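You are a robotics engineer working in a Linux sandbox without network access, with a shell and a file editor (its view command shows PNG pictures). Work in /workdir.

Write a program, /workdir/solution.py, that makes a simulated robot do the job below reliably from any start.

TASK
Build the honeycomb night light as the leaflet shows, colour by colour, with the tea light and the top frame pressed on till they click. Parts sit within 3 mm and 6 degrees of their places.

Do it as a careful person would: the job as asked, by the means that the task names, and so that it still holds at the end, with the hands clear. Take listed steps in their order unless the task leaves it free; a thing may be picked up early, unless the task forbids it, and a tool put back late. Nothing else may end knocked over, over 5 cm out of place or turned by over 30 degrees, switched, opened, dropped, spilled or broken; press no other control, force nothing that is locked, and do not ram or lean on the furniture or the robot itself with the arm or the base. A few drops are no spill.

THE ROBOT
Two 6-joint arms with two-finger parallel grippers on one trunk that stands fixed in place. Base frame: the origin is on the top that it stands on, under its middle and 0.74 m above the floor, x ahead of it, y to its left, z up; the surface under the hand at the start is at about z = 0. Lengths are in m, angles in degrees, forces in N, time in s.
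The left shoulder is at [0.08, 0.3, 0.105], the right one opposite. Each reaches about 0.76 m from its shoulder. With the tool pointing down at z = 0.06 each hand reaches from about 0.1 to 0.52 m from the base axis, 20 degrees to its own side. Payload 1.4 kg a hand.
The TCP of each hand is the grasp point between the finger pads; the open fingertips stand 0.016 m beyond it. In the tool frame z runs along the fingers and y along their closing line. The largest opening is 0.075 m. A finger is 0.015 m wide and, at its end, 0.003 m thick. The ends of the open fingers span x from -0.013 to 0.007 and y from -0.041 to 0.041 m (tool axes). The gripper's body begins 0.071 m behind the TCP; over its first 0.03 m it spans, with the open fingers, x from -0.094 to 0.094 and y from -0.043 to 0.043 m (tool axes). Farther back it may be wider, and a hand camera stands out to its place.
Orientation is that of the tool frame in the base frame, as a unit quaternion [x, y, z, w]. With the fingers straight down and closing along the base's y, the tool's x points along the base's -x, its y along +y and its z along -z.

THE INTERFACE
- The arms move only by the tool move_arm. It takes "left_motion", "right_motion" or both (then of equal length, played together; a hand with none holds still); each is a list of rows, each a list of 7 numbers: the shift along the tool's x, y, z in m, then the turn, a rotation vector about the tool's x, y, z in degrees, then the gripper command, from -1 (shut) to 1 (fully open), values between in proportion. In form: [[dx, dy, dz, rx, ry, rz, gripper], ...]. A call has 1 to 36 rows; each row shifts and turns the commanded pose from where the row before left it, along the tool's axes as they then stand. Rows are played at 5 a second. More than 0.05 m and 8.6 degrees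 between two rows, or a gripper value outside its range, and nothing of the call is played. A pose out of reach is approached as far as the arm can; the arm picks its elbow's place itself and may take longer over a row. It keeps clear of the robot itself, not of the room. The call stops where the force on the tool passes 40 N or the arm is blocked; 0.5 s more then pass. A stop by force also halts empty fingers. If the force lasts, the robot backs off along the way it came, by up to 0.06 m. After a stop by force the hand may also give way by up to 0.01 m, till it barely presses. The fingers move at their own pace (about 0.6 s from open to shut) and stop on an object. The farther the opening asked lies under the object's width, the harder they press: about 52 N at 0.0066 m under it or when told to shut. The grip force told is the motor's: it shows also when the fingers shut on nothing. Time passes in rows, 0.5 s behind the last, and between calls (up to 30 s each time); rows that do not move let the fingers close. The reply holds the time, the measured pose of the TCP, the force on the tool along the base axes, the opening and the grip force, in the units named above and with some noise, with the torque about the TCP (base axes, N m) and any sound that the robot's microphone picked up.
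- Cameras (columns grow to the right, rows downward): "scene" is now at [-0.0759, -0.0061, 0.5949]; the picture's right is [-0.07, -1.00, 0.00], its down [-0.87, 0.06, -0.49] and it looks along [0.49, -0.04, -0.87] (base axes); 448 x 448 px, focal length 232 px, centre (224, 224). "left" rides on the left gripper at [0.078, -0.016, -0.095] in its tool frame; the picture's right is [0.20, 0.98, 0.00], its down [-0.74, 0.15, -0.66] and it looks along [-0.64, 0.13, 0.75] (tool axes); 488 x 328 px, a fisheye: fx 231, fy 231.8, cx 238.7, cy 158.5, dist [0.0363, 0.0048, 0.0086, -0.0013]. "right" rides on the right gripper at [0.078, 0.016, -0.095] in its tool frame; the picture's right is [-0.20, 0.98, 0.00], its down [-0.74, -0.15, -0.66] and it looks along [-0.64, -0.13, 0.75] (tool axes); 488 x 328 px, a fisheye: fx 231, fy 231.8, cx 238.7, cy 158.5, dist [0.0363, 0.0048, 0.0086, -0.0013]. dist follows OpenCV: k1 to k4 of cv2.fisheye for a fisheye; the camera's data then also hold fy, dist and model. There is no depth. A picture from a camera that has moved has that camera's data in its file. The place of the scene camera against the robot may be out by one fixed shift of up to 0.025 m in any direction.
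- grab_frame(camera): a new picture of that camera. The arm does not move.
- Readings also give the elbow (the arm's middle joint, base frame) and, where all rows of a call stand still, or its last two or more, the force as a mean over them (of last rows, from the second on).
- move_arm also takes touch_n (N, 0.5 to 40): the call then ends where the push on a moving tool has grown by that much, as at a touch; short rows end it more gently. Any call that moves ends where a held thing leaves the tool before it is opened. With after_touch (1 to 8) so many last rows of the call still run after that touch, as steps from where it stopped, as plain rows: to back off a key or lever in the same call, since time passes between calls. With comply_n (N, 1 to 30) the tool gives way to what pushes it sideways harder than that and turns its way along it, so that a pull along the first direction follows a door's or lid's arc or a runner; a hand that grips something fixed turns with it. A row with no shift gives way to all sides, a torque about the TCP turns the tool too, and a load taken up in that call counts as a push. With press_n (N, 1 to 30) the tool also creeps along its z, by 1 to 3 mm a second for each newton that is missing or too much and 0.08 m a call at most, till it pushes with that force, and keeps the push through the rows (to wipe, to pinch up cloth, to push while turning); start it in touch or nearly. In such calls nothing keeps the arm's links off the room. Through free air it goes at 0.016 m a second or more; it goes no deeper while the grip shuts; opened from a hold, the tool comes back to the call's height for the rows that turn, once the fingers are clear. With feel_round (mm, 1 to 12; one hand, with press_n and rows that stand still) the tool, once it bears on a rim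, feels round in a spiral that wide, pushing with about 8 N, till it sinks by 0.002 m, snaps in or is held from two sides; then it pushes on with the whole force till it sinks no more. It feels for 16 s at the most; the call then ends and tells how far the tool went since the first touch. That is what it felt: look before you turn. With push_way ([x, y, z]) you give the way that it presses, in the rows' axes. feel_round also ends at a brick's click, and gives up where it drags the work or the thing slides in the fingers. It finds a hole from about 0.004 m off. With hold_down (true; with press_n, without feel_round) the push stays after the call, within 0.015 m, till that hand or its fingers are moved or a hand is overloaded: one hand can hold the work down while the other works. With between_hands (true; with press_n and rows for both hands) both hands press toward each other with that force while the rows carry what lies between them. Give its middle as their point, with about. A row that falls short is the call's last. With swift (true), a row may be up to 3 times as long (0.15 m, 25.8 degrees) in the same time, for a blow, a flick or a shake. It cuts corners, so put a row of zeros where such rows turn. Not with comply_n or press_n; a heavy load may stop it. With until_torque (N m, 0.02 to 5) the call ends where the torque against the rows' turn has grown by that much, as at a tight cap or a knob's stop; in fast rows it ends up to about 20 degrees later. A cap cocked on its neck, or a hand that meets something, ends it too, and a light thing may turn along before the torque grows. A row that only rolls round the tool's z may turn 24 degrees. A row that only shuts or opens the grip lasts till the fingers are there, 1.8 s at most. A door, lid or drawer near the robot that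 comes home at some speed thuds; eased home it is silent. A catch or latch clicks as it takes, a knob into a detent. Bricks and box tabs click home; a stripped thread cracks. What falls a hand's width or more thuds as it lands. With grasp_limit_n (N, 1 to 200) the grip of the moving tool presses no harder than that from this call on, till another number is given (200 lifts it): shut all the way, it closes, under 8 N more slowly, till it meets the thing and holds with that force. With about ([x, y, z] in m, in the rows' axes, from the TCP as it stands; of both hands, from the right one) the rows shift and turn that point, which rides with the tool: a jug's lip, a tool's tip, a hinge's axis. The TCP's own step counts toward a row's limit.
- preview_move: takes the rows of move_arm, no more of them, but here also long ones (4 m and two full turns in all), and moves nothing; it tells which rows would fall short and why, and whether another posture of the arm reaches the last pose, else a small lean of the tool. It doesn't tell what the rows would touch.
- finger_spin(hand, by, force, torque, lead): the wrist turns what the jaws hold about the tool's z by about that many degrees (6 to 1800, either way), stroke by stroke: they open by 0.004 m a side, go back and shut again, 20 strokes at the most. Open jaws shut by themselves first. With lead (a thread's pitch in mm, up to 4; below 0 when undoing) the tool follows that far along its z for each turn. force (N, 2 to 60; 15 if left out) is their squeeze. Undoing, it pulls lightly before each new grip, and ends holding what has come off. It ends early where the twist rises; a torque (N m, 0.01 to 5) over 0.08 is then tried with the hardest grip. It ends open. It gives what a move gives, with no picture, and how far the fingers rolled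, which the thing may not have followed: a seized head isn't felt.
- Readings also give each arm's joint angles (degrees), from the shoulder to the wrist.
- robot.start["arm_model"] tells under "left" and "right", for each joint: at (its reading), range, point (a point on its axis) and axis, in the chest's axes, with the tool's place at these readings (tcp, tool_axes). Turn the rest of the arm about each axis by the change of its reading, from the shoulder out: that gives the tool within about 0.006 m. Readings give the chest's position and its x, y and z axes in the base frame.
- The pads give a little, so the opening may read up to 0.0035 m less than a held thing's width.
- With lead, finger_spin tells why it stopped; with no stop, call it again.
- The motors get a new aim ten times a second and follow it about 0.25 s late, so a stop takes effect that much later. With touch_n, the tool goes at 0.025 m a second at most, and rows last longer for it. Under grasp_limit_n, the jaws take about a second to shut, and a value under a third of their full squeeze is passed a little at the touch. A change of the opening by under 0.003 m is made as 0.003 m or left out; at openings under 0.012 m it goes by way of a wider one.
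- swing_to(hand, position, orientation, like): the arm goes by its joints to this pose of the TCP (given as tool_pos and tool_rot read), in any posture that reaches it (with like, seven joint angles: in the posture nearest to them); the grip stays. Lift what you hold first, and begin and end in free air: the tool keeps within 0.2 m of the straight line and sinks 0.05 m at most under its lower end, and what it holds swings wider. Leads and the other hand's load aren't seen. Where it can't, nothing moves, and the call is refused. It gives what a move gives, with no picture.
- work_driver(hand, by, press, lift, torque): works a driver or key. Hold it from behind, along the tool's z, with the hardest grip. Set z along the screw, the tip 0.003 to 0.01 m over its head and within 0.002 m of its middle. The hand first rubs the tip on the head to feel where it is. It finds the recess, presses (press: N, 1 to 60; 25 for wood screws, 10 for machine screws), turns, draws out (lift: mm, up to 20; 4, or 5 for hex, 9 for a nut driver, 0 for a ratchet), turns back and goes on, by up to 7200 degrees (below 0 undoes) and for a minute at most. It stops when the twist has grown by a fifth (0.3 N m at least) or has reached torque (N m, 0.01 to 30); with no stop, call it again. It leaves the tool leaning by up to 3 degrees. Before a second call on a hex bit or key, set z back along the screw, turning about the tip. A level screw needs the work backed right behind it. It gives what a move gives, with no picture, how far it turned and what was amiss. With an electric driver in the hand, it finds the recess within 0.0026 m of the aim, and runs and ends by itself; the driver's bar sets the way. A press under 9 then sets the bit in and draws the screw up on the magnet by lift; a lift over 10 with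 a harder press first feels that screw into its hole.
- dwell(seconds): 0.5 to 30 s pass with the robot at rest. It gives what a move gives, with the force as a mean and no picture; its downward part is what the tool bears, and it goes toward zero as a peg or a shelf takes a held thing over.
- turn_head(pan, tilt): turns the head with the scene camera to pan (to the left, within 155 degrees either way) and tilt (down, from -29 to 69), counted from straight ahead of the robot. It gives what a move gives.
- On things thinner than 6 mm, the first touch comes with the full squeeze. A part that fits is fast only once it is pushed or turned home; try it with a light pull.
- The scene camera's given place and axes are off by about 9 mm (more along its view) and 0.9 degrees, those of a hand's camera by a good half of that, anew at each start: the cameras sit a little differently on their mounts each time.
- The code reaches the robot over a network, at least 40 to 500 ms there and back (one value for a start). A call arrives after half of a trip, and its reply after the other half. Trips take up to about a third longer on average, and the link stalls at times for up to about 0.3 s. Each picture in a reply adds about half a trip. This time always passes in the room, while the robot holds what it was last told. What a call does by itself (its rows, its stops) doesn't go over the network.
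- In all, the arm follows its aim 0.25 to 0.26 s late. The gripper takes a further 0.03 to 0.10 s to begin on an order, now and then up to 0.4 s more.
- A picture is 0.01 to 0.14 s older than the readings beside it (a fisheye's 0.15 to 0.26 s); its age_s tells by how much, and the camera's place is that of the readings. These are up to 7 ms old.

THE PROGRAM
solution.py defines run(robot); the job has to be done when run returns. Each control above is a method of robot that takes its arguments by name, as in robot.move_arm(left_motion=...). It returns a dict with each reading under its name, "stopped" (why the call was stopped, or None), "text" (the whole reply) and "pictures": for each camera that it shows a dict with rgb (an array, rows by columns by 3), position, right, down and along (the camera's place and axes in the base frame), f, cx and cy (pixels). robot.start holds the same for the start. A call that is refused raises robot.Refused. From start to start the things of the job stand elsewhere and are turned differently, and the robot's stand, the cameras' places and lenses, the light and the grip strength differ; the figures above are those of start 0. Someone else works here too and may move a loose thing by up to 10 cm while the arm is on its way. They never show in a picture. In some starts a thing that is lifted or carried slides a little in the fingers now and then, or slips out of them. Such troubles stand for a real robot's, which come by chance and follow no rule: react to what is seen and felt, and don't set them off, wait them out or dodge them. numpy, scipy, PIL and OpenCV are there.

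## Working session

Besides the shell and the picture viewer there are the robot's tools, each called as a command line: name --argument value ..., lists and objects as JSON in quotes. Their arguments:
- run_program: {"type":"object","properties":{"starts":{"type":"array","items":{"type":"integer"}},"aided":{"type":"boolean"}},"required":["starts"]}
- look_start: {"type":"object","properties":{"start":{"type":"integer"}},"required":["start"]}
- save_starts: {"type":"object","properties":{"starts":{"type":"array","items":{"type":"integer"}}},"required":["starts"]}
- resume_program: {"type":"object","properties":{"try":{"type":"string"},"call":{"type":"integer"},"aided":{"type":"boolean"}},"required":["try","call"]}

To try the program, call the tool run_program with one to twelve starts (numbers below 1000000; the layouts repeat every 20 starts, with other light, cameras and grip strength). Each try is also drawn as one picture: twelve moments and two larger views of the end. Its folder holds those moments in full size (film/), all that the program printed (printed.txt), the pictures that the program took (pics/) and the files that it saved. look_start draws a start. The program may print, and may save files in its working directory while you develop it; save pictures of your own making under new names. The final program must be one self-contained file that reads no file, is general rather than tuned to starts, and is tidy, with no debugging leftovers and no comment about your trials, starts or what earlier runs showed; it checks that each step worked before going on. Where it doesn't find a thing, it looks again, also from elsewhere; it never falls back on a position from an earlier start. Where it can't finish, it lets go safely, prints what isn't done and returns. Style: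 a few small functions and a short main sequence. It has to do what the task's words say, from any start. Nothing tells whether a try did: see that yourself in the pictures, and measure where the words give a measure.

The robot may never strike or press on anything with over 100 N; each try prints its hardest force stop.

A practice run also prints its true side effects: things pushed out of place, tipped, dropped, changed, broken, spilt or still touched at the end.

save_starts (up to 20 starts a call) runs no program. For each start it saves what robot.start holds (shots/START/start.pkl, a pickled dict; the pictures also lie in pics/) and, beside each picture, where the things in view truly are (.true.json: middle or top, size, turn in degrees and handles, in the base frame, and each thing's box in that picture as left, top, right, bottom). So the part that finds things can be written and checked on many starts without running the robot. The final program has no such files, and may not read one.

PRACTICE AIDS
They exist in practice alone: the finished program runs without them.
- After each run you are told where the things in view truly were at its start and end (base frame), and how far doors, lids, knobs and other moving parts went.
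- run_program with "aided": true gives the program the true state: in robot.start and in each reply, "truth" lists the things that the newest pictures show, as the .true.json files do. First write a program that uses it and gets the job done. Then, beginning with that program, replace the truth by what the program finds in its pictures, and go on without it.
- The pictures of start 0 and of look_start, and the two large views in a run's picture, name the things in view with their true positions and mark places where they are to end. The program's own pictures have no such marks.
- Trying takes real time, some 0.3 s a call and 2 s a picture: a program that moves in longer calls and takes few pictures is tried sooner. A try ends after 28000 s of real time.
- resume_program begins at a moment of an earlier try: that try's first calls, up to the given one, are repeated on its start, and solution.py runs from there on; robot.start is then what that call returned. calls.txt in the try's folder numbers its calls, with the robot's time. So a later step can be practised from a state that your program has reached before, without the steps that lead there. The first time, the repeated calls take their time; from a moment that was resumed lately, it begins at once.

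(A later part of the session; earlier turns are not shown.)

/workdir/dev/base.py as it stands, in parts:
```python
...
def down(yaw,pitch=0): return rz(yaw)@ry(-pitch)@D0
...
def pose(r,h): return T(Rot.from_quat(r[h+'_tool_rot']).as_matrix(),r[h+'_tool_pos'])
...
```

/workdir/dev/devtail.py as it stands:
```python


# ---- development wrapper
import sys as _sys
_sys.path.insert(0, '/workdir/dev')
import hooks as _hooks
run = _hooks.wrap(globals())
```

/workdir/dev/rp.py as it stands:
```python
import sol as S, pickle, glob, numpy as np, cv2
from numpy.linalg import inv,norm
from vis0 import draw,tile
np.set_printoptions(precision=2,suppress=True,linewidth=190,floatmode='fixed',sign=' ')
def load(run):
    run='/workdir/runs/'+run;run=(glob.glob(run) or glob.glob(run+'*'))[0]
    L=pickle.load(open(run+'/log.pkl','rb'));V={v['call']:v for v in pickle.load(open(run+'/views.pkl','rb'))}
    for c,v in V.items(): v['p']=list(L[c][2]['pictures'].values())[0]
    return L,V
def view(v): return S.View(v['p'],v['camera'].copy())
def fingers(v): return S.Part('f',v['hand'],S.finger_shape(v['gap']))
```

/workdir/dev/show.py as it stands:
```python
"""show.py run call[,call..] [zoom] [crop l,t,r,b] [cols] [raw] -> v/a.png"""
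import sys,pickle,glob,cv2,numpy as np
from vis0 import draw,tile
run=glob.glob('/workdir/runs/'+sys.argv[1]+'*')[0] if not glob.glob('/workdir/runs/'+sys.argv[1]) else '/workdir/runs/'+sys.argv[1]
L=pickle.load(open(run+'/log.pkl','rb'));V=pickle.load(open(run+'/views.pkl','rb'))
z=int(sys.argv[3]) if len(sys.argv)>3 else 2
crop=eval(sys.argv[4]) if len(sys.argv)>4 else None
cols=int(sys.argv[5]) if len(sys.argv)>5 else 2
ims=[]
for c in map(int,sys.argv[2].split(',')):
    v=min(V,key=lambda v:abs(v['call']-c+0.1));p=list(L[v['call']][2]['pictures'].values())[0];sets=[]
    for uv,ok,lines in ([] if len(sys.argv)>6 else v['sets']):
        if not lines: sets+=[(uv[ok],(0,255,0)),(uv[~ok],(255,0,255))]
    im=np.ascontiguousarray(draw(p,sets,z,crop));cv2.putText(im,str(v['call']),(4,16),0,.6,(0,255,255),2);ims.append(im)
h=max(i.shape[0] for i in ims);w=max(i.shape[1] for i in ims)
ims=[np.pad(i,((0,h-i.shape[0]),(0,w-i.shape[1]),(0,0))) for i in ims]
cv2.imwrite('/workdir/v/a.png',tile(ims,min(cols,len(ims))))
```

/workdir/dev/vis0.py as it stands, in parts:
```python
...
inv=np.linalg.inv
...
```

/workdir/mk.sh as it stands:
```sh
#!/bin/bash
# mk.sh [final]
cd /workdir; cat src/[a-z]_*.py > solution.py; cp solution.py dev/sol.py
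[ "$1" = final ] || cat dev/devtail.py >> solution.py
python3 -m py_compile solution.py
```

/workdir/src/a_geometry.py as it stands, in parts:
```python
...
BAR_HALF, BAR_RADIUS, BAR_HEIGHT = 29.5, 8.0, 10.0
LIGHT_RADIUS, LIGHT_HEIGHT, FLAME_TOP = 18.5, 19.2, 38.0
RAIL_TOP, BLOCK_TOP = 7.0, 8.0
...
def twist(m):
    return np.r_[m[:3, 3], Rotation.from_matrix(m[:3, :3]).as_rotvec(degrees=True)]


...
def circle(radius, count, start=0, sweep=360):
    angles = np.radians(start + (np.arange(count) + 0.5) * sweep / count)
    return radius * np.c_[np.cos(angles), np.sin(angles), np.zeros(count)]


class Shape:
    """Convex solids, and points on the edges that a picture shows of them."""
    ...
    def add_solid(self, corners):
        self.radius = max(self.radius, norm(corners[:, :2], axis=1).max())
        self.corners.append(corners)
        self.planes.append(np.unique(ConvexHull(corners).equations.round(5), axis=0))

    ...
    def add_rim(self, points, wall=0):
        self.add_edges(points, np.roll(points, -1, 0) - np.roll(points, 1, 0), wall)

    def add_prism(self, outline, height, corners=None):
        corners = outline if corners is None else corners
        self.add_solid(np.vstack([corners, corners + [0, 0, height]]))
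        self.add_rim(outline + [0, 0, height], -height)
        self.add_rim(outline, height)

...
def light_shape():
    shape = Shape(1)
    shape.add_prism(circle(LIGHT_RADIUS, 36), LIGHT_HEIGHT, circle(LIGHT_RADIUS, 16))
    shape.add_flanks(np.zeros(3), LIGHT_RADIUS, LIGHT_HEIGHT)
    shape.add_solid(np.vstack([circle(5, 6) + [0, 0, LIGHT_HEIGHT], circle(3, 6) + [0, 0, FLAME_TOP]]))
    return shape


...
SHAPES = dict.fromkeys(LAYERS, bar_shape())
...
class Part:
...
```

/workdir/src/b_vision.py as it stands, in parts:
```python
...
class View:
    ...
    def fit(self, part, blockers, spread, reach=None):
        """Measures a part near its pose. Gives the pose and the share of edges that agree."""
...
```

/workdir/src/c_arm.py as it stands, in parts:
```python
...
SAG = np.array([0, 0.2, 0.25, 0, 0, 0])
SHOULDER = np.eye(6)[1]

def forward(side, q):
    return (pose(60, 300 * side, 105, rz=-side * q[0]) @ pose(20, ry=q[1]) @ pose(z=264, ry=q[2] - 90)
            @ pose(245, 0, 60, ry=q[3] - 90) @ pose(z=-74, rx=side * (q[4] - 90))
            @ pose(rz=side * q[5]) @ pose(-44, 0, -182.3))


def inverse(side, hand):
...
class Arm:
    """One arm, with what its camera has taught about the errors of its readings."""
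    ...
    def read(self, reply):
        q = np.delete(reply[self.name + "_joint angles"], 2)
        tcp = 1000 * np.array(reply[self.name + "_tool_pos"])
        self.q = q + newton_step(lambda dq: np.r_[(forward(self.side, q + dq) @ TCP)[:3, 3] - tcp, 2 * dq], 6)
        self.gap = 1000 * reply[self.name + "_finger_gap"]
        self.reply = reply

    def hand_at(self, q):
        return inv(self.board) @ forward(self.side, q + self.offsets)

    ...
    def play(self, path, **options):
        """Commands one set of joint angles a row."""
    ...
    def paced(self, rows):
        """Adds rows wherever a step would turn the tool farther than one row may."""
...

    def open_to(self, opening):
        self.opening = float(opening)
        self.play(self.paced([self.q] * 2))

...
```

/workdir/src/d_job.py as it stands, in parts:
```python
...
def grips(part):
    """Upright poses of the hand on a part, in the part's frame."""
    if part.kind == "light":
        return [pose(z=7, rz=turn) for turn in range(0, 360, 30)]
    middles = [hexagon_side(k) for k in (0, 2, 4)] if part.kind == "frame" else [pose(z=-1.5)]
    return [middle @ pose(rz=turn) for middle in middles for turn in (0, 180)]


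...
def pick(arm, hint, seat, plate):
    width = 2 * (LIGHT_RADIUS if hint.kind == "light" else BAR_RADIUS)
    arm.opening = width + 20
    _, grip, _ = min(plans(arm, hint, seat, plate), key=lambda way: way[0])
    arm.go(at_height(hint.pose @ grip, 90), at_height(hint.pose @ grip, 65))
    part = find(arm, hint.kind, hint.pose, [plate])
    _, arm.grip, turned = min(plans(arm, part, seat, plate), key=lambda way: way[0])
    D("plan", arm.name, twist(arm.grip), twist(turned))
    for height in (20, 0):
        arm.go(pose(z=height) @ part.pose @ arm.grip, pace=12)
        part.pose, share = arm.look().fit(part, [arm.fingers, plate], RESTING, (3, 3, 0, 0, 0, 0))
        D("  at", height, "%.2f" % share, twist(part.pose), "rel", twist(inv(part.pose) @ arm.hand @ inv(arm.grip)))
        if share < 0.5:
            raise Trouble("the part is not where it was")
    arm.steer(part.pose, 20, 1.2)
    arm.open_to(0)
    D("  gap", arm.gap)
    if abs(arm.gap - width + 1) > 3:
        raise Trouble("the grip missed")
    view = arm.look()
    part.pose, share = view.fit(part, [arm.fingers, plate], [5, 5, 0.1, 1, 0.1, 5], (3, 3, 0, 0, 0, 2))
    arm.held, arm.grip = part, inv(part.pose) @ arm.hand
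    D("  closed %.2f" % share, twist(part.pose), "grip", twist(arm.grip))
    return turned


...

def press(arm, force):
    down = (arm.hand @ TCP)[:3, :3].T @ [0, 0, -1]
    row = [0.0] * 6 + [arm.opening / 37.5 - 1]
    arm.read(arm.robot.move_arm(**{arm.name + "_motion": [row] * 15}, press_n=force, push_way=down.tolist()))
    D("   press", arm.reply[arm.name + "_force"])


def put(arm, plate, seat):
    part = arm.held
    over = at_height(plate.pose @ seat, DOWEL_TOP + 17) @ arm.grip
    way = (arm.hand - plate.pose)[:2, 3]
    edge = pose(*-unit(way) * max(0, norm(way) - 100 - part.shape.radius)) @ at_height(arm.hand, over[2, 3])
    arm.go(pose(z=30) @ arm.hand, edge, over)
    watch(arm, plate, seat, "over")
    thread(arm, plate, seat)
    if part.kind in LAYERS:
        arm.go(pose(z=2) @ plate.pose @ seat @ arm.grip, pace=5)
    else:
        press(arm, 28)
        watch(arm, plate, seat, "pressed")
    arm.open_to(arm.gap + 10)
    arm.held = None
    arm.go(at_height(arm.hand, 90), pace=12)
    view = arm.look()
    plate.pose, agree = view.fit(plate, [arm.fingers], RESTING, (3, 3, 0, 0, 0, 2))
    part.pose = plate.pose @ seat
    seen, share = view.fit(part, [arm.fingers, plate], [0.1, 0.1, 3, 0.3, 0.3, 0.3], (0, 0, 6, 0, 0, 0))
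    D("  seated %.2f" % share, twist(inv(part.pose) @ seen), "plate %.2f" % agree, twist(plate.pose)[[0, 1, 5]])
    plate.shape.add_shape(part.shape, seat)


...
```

```bash
cd /workdir; cut -c1-330 runs/010_start0/dbg.txt; echo; cut -c1-250 runs/010_start11/dbg.txt; python3 - <<'E'
import pickle,numpy as np
for r in ('010_start0','010_start11'):
  L=pickle.load(open(f'/workdir/runs/{r}/log.pkl','rb'))
  for n in ('move_arm','grab_frame'):
    t=[a['real'] for k,a,_ in L if k==n];print(n,len(t),np.mean(t))
E
python3 dev/show.py 010_start11 26,30,32,36,56,59 1 None 3
```

```text
#7 look left True jump [10.93  9.84 -0.45]
#7 find plate [-20.16  -9.81  -0.00  -0.00   0.00  -0.16] 0.8735525 [np.float64(0.93)]
#9 find plate [-20.50  -9.84   0.00  -0.00  -0.00  -0.44] 0.8157108 [np.float64(0.93)]
#11 find plate [-20.38  -9.78  -0.00  -0.00   0.00  -0.23] 0.831245 [np.float64(0.91)]
#11 left offsets [ 0.04 -0.51  0.66  1.42  1.98 -1.76] board [320.99 -15.20  18.90   0.00   0.00   2.91]
#14 look right True jump [-11.21  12.09   6.97]
#14 find plate [-40.29 -10.18  -0.01  -0.01  -0.00  -0.03] 0.49097162 [np.float64(0.95)]
#16 find plate [-40.25 -10.19  -0.00  -0.01   0.00  -0.03] 0.783348 [np.float64(0.89)]
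#18 find plate [-40.13 -10.07  -0.01  -0.00   0.01   0.03] 0.65533584 [np.float64(0.94)]
#18 right offsets [ 0.06  0.20 -0.74 -4.22 -0.48  1.34] board [346.14 -13.17  19.23   0.00   0.00   3.63]
#20 costs [[1.0]] 0 0
#22 find light [-40.06 324.86  -0.00   0.00  -0.00  -4.66] 0.9189085 [np.float64(0.98)]
#22 plan left [ 0.00  0.00  7.00  0.00 -6.00  0.00] [ 0.00  0.00  8.00  0.00  0.00  0.00]
#24   at 20 0.79 [-40.16 325.01  -0.00   0.00  -0.00  -3.53] rel [-0.43 -1.58 19.04 -0.21  0.71 -1.32]
#26   at 0 0.72 [-40.24 325.21  -0.00   0.00  -0.00  -2.48] rel [-0.50 -2.52 -0.86 -0.60  0.40 -1.45]
#28   gap 35.6
#29   closed 0.58 [-39.99 325.27  -0.01   0.46  -0.03  -0.71] grip [-0.82 -0.65  6.48  0.17 -5.65 -1.73]
#31 look left True jump [ 4.56  1.74 -3.77]
#31    over held 0.83 [ 2.03  0.30 -1.42  0.27 -1.75  0.90] plate 0.98 [-20.07  -9.91  -0.09] REL [ 6.93  2.23 66.45  1.12 -2.29  0.50]
#33    hover held 0.84 [-0.11 -0.05 -0.01 -0.04  0.25  0.69] plate 0.88 [-20.17 -10.03  -0.00] REL [ 1.27 -1.14  7.13 -0.34 -0.95 -0.13]
#35    hover held 0.80 [-0.14 -0.09  0.03 -0.10  0.31  0.20] plate 0.90 [-20.16 -10.00  -0.02] REL [ 0.55 -0.27  7.23 -0.15 -0.80 -0.13]
#35    miss [ 0.19  0.23  0.03  0.23 -0.51 -0.13]
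#36    F [0.3, -0.9, 0.8]
#37    dipped held 0.86 [ 0.35  0.18 -0.50  0.17 -0.04  0.65] plate 0.89 [-20.20  -9.98  -0.05] REL [ 0.10  0.36  2.49  0.35 -0.39 -0.12]
#38    press [0.5, 1.4, 26.5]
#39    pressed held 0.70 [ 0.30  0.04 -0.43 -0.09  0.02  0.45] plate 0.88 [-21.37 -11.17   0.11] REL [ 2.52  0.35  0.86 -1.83 -2.21 -0.25]
#42   seated 0.63 [ 0.01 -0.09  1.34  0.21 -0.09  0.00] plate 0.88 [-21.36 -13.36   0.07]
#44 costs [[1.0, 1.0, 1.0], [2.314360633747526, 1.0, 1.0], [1.0, 1.0, 1.0]] 0 0
#46 find blue [-78.05 164.93   7.00  -0.00   0.00  -0.09] 0.91796 [np.float64(1.0), np.float64(0.51)]
#46 plan left [ 0.00  0.00 -1.50  0.00 -6.00  0.00] [ 47.63   0.00   8.00  -0.00  -0.00 -90.00]
#48 look left True jump [ 1.44 -0.67  5.25]
#48   at 20 0.96 [-78.12 164.97   7.00   0.00   0.00  -0.08] rel [-5.35  2.75 -1.90 -0.20 -0.34 -0.51]
#49 TEXT 93.8 ['stops so far: 1, the hardest at 53 N', 'stopped in row 2 (left hand): the force on the tool passed its limit at 53 N (the readings are from after the stop); the commanded pose is now the measured one'] stopped in row 2 (left hand): the force on the tool passed its limit at 53 N (the readings are from after the st
#49 end real 154s cpu 10s

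#7 look left True jump [-9.58 -0.38 -0.12]
#7 find plate [-20.25  -9.74  -0.00  -0.00   0.00  -0.21] 0.830855 [np.float64(0.93)]
#9 find plate [-20.36  -9.86  -0.00  -0.00  -0.00  -0.23] 0.80703163 [np.float64(0.9)]
#11 find plate [-20.39  -9.89  -0.00  -0.00   0.00  -0.19] 0.83298546 [np.float64(0.92)]
#11 left offsets [-0.00 -0.22  0.45  0.51  0.81 -0.78] board [323.02 -14.74  19.00   0.00   0.00  -2.62]
#14 look right True jump [  5.02 -14.69  -2.45]
#14 find plate [ -0.18 -10.24  -0.00  -0.00   0.00   0.05] 0.7569819 [np.float64(0.91)]
#16 find plate [ -0.29 -10.33  -0.00  -0.00  -0.00   0.13] 0.7183334 [np.float64(0.93)]
#18 find plate [ -0.28 -10.17  -0.00  -0.01  -0.00  -0.00] 0.80646783 [np.float64(0.92)]
#18 right offsets [ 0.05  0.13  0.21  3.06  0.20  1.05] board [312.07 -16.15  18.78   0.00   0.00  -3.58]
#20 costs [[1.0]] 0 0
#22 find light [ 19.58 302.69  -0.00  -0.00  -0.00  -4.22] 0.5560468 [np.float64(0.72)]
#22 plan left [ 0.00  0.00  7.00  0.00 -6.00  0.00] [ 0.00  0.00  8.00  0.00  0.00  0.00]
#24   at 20 0.74 [ 18.92 302.97  -0.00   0.00  -0.00  -3.94] rel [-1.99  0.71 18.98  0.04  0.63 -0.27]
#26   at 0 0.64 [ 18.88 303.03  -0.00   0.00   0.00  -5.74] rel [-3.54  0.33  3.16 -0.02  0.93  1.61]
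#36   gap 35.1
#37   closed 0.70 [ 19.27 303.47  -0.01   0.02  -0.01  -4.08] grip [ 0.52 -0.68 10.33 -0.75 -6.01 -1.53]
#39    over held 0.88 [ 1.58 -0.06 -1.28 -0.53 -1.26  0.07] plate 0.97 [-20.05  -9.96  -0.08] REL [ 5.18  0.65 68.05  0.15 -1.64 -0.38]
#41    hover held 0.82 [ 0.02 -0.02 -0.05  0.02 -0.03  0.59] plate 0.90 [-20.10  -9.99  -0.06] REL [ 0.48  0.57  7.42 -0.17 -0.48 -0.32]
#47    hover held 0.82 [ 0.15  0.04 -0.21  0.14 -0.06  0.75] plate 0.89 [-20.12  -9.95  -0.04] REL [ 1.34  0.04  7.58 -0.32 -0.72 -0.22]
#53    hover held 0.82 [ 0.08 -0.01 -0.14 -0.03 -0.05  0.69] plate 0.91 [-20.12 -10.00  -0.06] REL [-0.03 -0.70  8.21 -0.52 -0.34  0.02]
#53    miss [-0.57 -0.10  0.00 -0.06  0.08  0.03]
#54    F [-0.5, 1.0, -0.3]
#55    dipped held 0.84 [ 0.66  0.14 -0.67 -0.19 -0.47  0.77] plate 0.89 [-20.64  -9.93  -0.10] REL [ 0.77  0.16  1.31 -0.04 -0.27  0.85]
#56 TEXT 110.9 ['heard: snap'] None ["left joints allow a turn about the tool's z of", 'heard', 'truth']
#56    press [1.1, -0.7, 25.8]
#57    pressed held 0.76 [-0.51  0.19  0.44  0.74  1.00 -0.03] plate 0.91 [-21.90 -10.66  -0.07] REL [ 2.08  0.27 -1.90 -1.33 -1.01  0.80]
#60   seated 0.64 [ 0.01 -0.02  0.02  0.03  0.01  0.00] plate 0.88 [-21.33 -12.97  -0.16]
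#61 TEXT 118.3 ['stops so far: 1, the hardest at 40 N', 'stopped in row 4 (left hand): the force on the tool passed its limit at 40 N (the readings are from after the stop); the commanded pose is now the measured one'] stopped in row 4 (left hand): t
#61 end real 173s cpu 10s
move_arm 26 3.7621463445516734
grab_frame 23 1.7972969386888586
move_arm 40 2.872266322374344
grab_frame 21 2.0362045764923096
```

View /workdir/v/a.png

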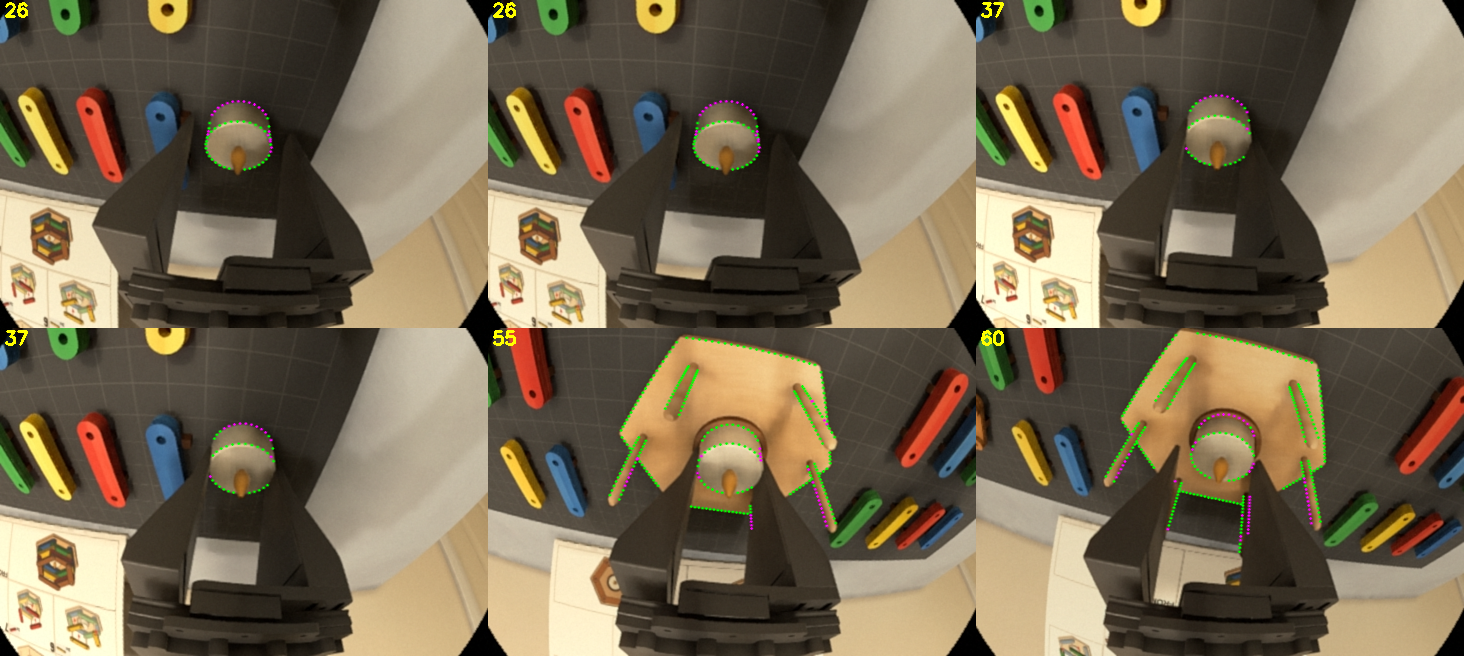

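```bash
cd /workdir && cat > dev/t6.py <<'E'
from rp import *
from scipy.optimize import least_squares
from scipy.spatial.transform import Rotation as Rot
for run in ('009_start0','010_start0','010_start11','008_start21','008_start42','007_start21'):
  L=pickle.load(open(f'runs/{run}/log.pkl','rb'))
  class R: start=L[0][2]
  for h in ('left','right'):
    a=S.Arm(R,h);C=a.command@S.TCP;X=[];Y=[];pressed=False
    for i,(n,k,r) in enumerate(L[1:],1):
        if n!='move_arm' or h+'_motion' not in k: continue
        for row in k[h+'_motion']: C=C@S.pose(*np.array(row[:6])*[1000,1000,1000,1,1,1])
        a.read(r);qc=S.inverse(a.side,C@inv(S.TCP));T0=S.forward(a.side,a.q)@S.TCP;J=[]
        for j in range(6):
            T=S.forward(a.side,a.q+.01*np.eye(6)[j])@S.TCP;J.append(np.r_[(T-T0)[:3,3]/1000,np.radians(S.twist(T@inv(T0))[3:])]/np.radians(.01))
        tau=-np.array(J)@np.r_[r[h+'_force'],r[h+'_wrist_torque']]
        pressed|='press_n' in k
        if pressed: print(' ',i,'dq',qc-a.q,'tau',tau,r[h+'_force'])
        elif abs(qc-a.q).max()<4: X.append(qc-a.q);Y.append(tau)
    if len(X)>15:
        X=np.array(X);Y=np.array(Y);f=[np.polyfit(np.radians(X[:,j]),Y[:,j],1) for j in range(6)]
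        print(run,h,len(X),'kp',np.array(f)[:,0],'zero',np.degrees(-np.array(f)[:,1]/np.array(f)[:,0]),'corr',np.array([np.corrcoef(X[:,j],Y[:,j])[0,1] for j in range(6)]))
# light
for run,cs in (('010_start0',(22,24,26)),('010_start11',(22,24))):
  L,V=load(run)
  for H in (17,18,19,20):
   for Rr in (18,18.25,18.5):
    sh=S.Shape(1);sh.add_rim(S.circle(Rr,48)+[0,0,H]);o=[]
    for c in cs:
        v=view(V[c]);p=S.Part('light',V[cs[1]]['fits'][0]['out'][0],sh)
        for _ in range(2): p.pose,s=v.fit(p,[fingers(V[c])],[9,9,9,.01,.01,.01])
        o+=list(p.pose[:3,3])
    if H==19: print(run,H,Rr,np.array(o))
E
python3 dev/t6.py; python3 dev/show.py 010_start0 24,29,35,37,39,42 4 "(160,70,290,200)" 3 raw
```

```text
009_start0 left 57 kp [ 20.90 -18.30  72.68 -22.84   4.06   5.07] zero [ 0.06 -0.18 -0.24  0.26  0.12  0.24] corr [ 0.20 -0.26  0.58 -0.24  0.10  0.27]
  38 dq [-0.17  2.71 -4.98  5.14 -0.11 -0.10] tau [ 0.54  9.76  5.84 -0.74  0.30 -0.02] [0.5, 1.4, 26.5]
  40 dq [-0.09  2.51 -4.29  4.65  0.80 -0.09] tau [ 0.20 10.04  5.95 -0.82  0.43 -0.03] [-0.9, 2.0, 27.6]
  41 dq [  0.07   0.28 -14.73  14.80   0.11   0.00] tau [-0.04 -0.60 -1.26 -0.84 -0.03  0.17] [-2.0, 2.9, -1.2]
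  43 dq [ -0.36   0.36 -16.06  15.10   0.00  -0.54] tau [-0.11 -0.41 -0.46 -0.10  0.08  0.02] [-0.1, -0.3, -1.4]
  45 dq [ -0.60  -4.49 -11.14  14.30   0.14  -0.42] tau [-0.24  0.45  1.32  0.73  0.22 -0.12] [1.8, -3.0, 1.3]
  47 dq [-0.48 -0.96 -6.06  6.18 -0.02  0.04] tau [ 0.17  6.26  5.39 -2.02  0.25  0.09] [-3.3, 3.7, 33.6]
  49 dq [-0.15  1.64 -1.27 -0.16  0.27  0.32] tau [ 0.15  1.80  2.39  0.25  0.04  0.00] [1.8, -0.6, 8.4]
  56 dq [-0.10  2.64 -5.32  5.21 -0.04 -0.19] tau [ 0.23  9.17  5.86 -0.63  0.12 -0.04] [1.1, -0.7, 25.8]
  58 dq [-0.03  2.63 -4.68  4.95  0.72 -0.10] tau [ 0.15  9.77  5.96 -0.71  0.27 -0.09] [-0.8, 1.3, 27.1]
  59 dq [  0.04   0.69 -14.89  14.94   0.12   0.09] tau [-0.12 -0.51 -0.76 -0.40  0.04  0.06] [-1.2, 1.2, -1.2]
  61 dq [-87.33 -19.48  -1.30   9.47  -0.31 -44.23] tau [-0.33 -0.11 -0.93 -0.77  0.16  0.09] [-2.6, 2.2, 0.1]
010_start11 left 31 kp [  1.99  -0.86  35.58 -10.23  -0.99   4.97] zero [-0.77 -8.26 -0.04 -0.30 -0.65  0.04] corr [ 0.02 -0.01  0.37 -0.31 -0.03  0.33]
008_start21 left 126 kp [18.79 13.42 25.82  3.51 -3.38  5.12] zero [ 0.03  0.33  0.18  0.86 -0.15 -0.04] corr [ 0.41  0.54  0.54  0.09 -0.23  0.65]
008_start21 right 126 kp [17.74  7.63 27.76  1.47 -3.31  5.44] zero [ 0.02  0.52  0.11  2.35 -0.16 -0.09] corr [ 0.34  0.35  0.52  0.03 -0.25  0.78]
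008_start42 left 126 kp [16.62 16.08 11.69  8.38 -1.29  4.56] zero [ 0.02  0.12 -0.02 -0.01 -0.43 -0.03] corr [ 0.33  0.61  0.25  0.18 -0.13  0.66]
008_start42 right 126 kp [15.90 11.80 36.01  7.09 -1.96  5.10] zero [-0.12  0.34 -0.10  0.19 -0.56 -0.03] corr [ 0.32  0.45  0.61  0.15 -0.20  0.72]Traceback (most recent call last):
  File "/workdir/dev/t6.py", line 5, in <module>
    L=pickle.load(open(f'runs/{run}/log.pkl','rb'))
                  ~~~~^^^^^^^^^^^^^^^^^^^^^^^^^^^^
FileNotFoundError: [Errno 2] No such file or directory: 'runs/007_start21/log.pkl'
```

View /workdir/v/a.png

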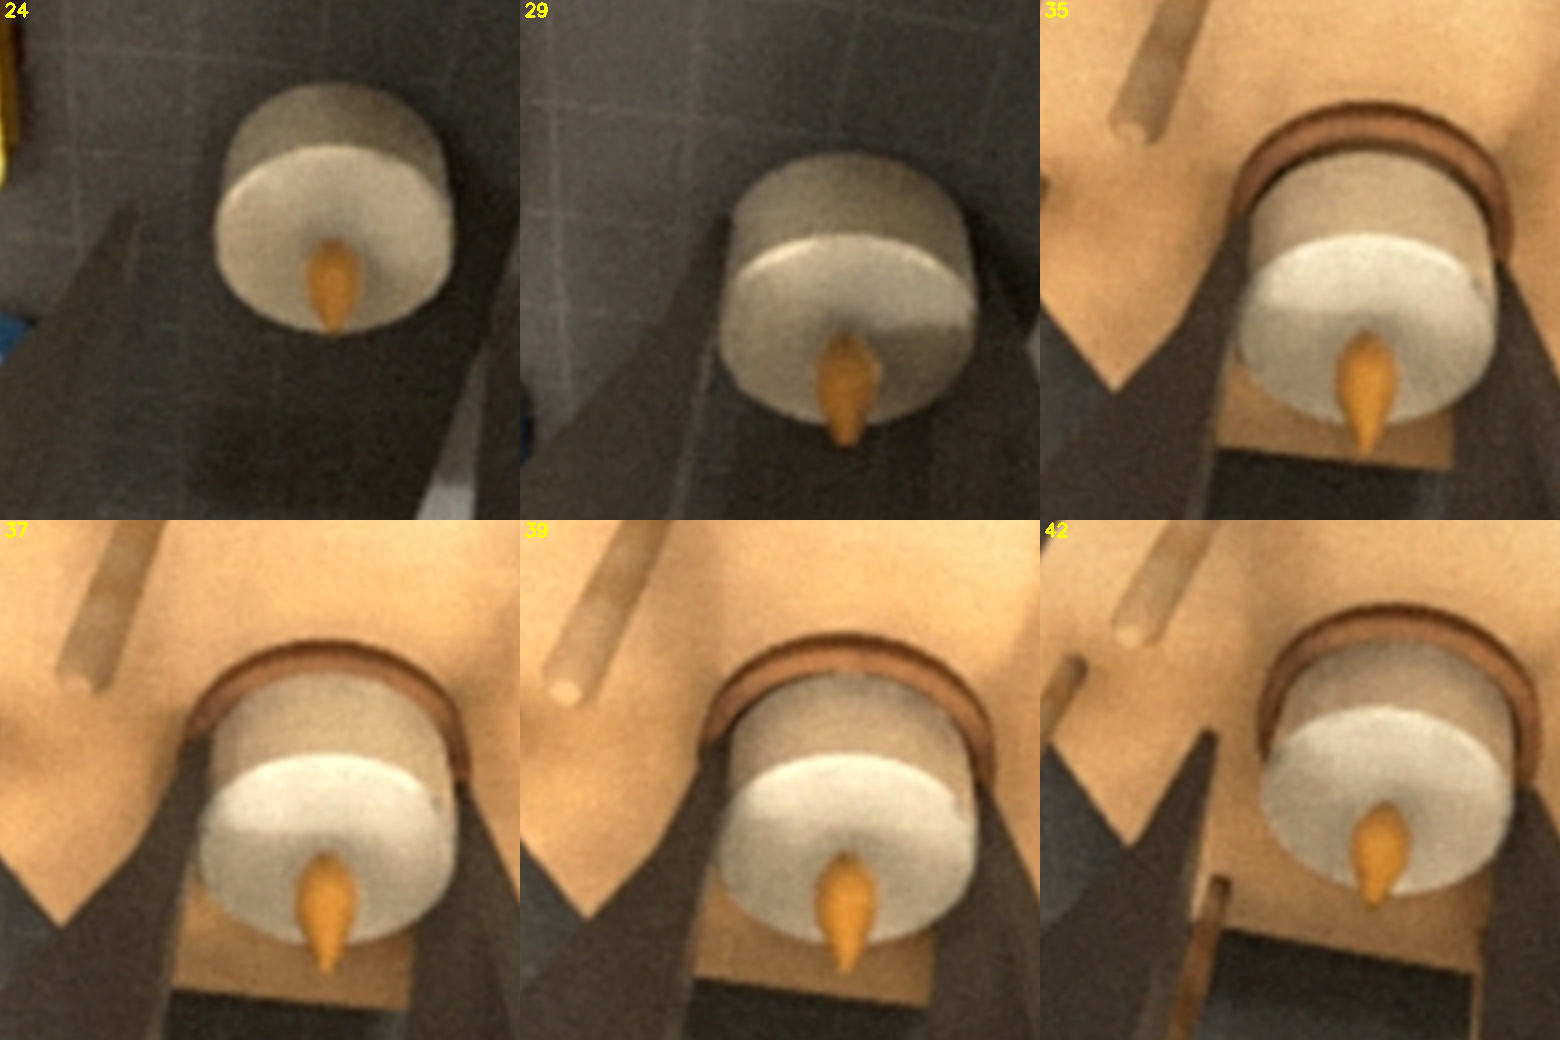

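```bash
cd /workdir && cat > dev/t6.py <<'E'
from rp import *
for run,cs in (('010_start0',(22,24,26,29)),('010_start11',(22,24,26,37))):
  L,V=load(run)
  for nm,H in (('top',19),('bot',0)):
   for Rr in (18,18.25,18.5):
    sh=S.Shape(1);sh.add_rim(S.circle(Rr,72)+[0,0,H]);o=[];sh.planes=S.SHAPES['light'].planes[1:]
    if H==0: sh.add_solid(np.vstack([S.circle(Rr,16),S.circle(Rr,16)+[0,0,19]]))
    for c in cs:
        v=view(V[c]);p=S.Part('light',V[c]['fits'][0]['out'][0],sh)
        for _ in range(3): p.pose,s=v.fit(p,[fingers(V[c])],[9,9,9 if H else .01,.01,.01,.01])
        o+=list(p.pose[:3,3]+[0,0,H])
    print(run,nm,Rr,np.array(o))
E
python3 dev/t6.py
```

```text
010_start0 top 18 [-41.64 324.77  21.68 -42.35 324.72  21.82 -42.37 324.84  21.23 -42.64 324.74  21.83]
010_start0 top 18.25 [-40.41 324.80  19.61 -41.12 324.87  20.33 -41.15 325.01  20.01 -41.46 324.94  20.68]
010_start0 top 18.5 [-39.18 324.83  17.54 -39.90 325.02  18.83 -39.92 325.19  18.79 -40.25 325.15  19.48]
010_start0 bot 18 [-40.10 325.03  -0.00 -40.04 324.86  -0.00 -40.01 325.09  -0.00 -39.71 325.36  -0.01]
010_start0 bot 18.25 [-39.82 324.95  -0.00 -39.76 324.97  -0.00 -39.72 325.14  -0.00 -39.43 325.40  -0.01]
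010_start0 bot 18.5 [-39.53 324.94  -0.00 -39.44 325.05  -0.00 -39.40 325.19  -0.00 -39.15 325.29  -0.01]
010_start11 top 18 [  13.72  303.15   24.57   17.04  302.76   21.41   16.80  302.77   21.36   17.16  303.24   21.39]
010_start11 top 18.25 [  15.70  302.88   22.52   18.23  302.89   19.92   17.99  302.90   20.09   18.33  303.34   20.13]
010_start11 top 18.5 [  17.66  302.60   20.49   19.42  303.02   18.43   19.19  303.03   18.81   19.48  303.45   18.90]
010_start11 bot 18 [ 19.29 302.71  -0.00  19.10 302.93  -0.00  19.16 302.96  -0.00  19.53 303.04  -0.01]
010_start11 bot 18.25 [ 19.61 302.72  -0.00  19.37 303.02  -0.00  19.41 303.10  -0.00  19.76 303.21  -0.01]
010_start11 bot 18.5 [ 19.93 302.68  -0.00  19.67 303.10  -0.00  19.72 303.16  -0.00  20.04 303.33  -0.01]
```

```bash
cd /workdir && python3 - <<'E'
p='src/a_geometry.py';s=open(p).read()
s=s.replace("shape.add_prism(circle(LIGHT_RADIUS, 36), LIGHT_HEIGHT, circle(LIGHT_RADIUS, 16))","bevel = np.array([0, 0, 0.7])\n    shape.add_prism(circle(LIGHT_RADIUS, 48) + bevel, LIGHT_HEIGHT - bevel[2], circle(LIGHT_RADIUS, 16) + bevel)").replace("18.5, 19.2, 38.0","18.5, 19.0, 38.0")
open(p,'w').write(s)
p='src/c_arm.py';s=open(p).read()
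s=s.replace("SHOULDER = ","STIFFNESS = np.array([80, 80, 80, 20, 20, 20])\nSHOULDER = ")
s=s.replace('''    def open_to(self''','''    def push(self, start, force):
        """Winds the soft joints up from a pose in touch, so that the hand pushes straight down."""
        levers = np.array([(self.hand_at(start) - self.hand_at(start + probe))[2, 3] for probe in np.eye(6)])
        self.play(self.paced([start + np.degrees(force * np.degrees(levers / 1000) / STIFFNESS)]))

    def open_to(self''')
open(p,'w').write(s)
p='src/d_job.py';s=open(p).read()
s=s.replace("pose(z=7, rz=turn)","pose(z=11, rz=turn)").replace("width + 20","width + 15")
a=s.index("def press");b=s.index("def put")
s=s[:a]+'''def press(arms, most):
    """Pushes down harder and harder till there is a click, and tells whether there was."""
    starts, clicked = [arm.q for arm in arms], False
    for force, (arm, start) in itertools.product(range(4, most + 1, 4), zip(arms, starts)):
        arm.push(start, force)
        D("   press", force, arm.reply[arm.name + "_force"], arm.reply[arm.name + "_wrist_torque"], arm.q - start, (arm.hand - arm.hand_at(start))[:3, 3])
        clicked = bool(arm.reply.get("heard"))
        if clicked:
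            break
    for arm in arms:
        arm.push(arm.q, 0)
    return clicked


'''+s[b:]
s=s.replace("press(arm, 28)","press([arm], 32)")
open(p,'w').write(s)
E
./mk.sh
```

```text
(no output)
```

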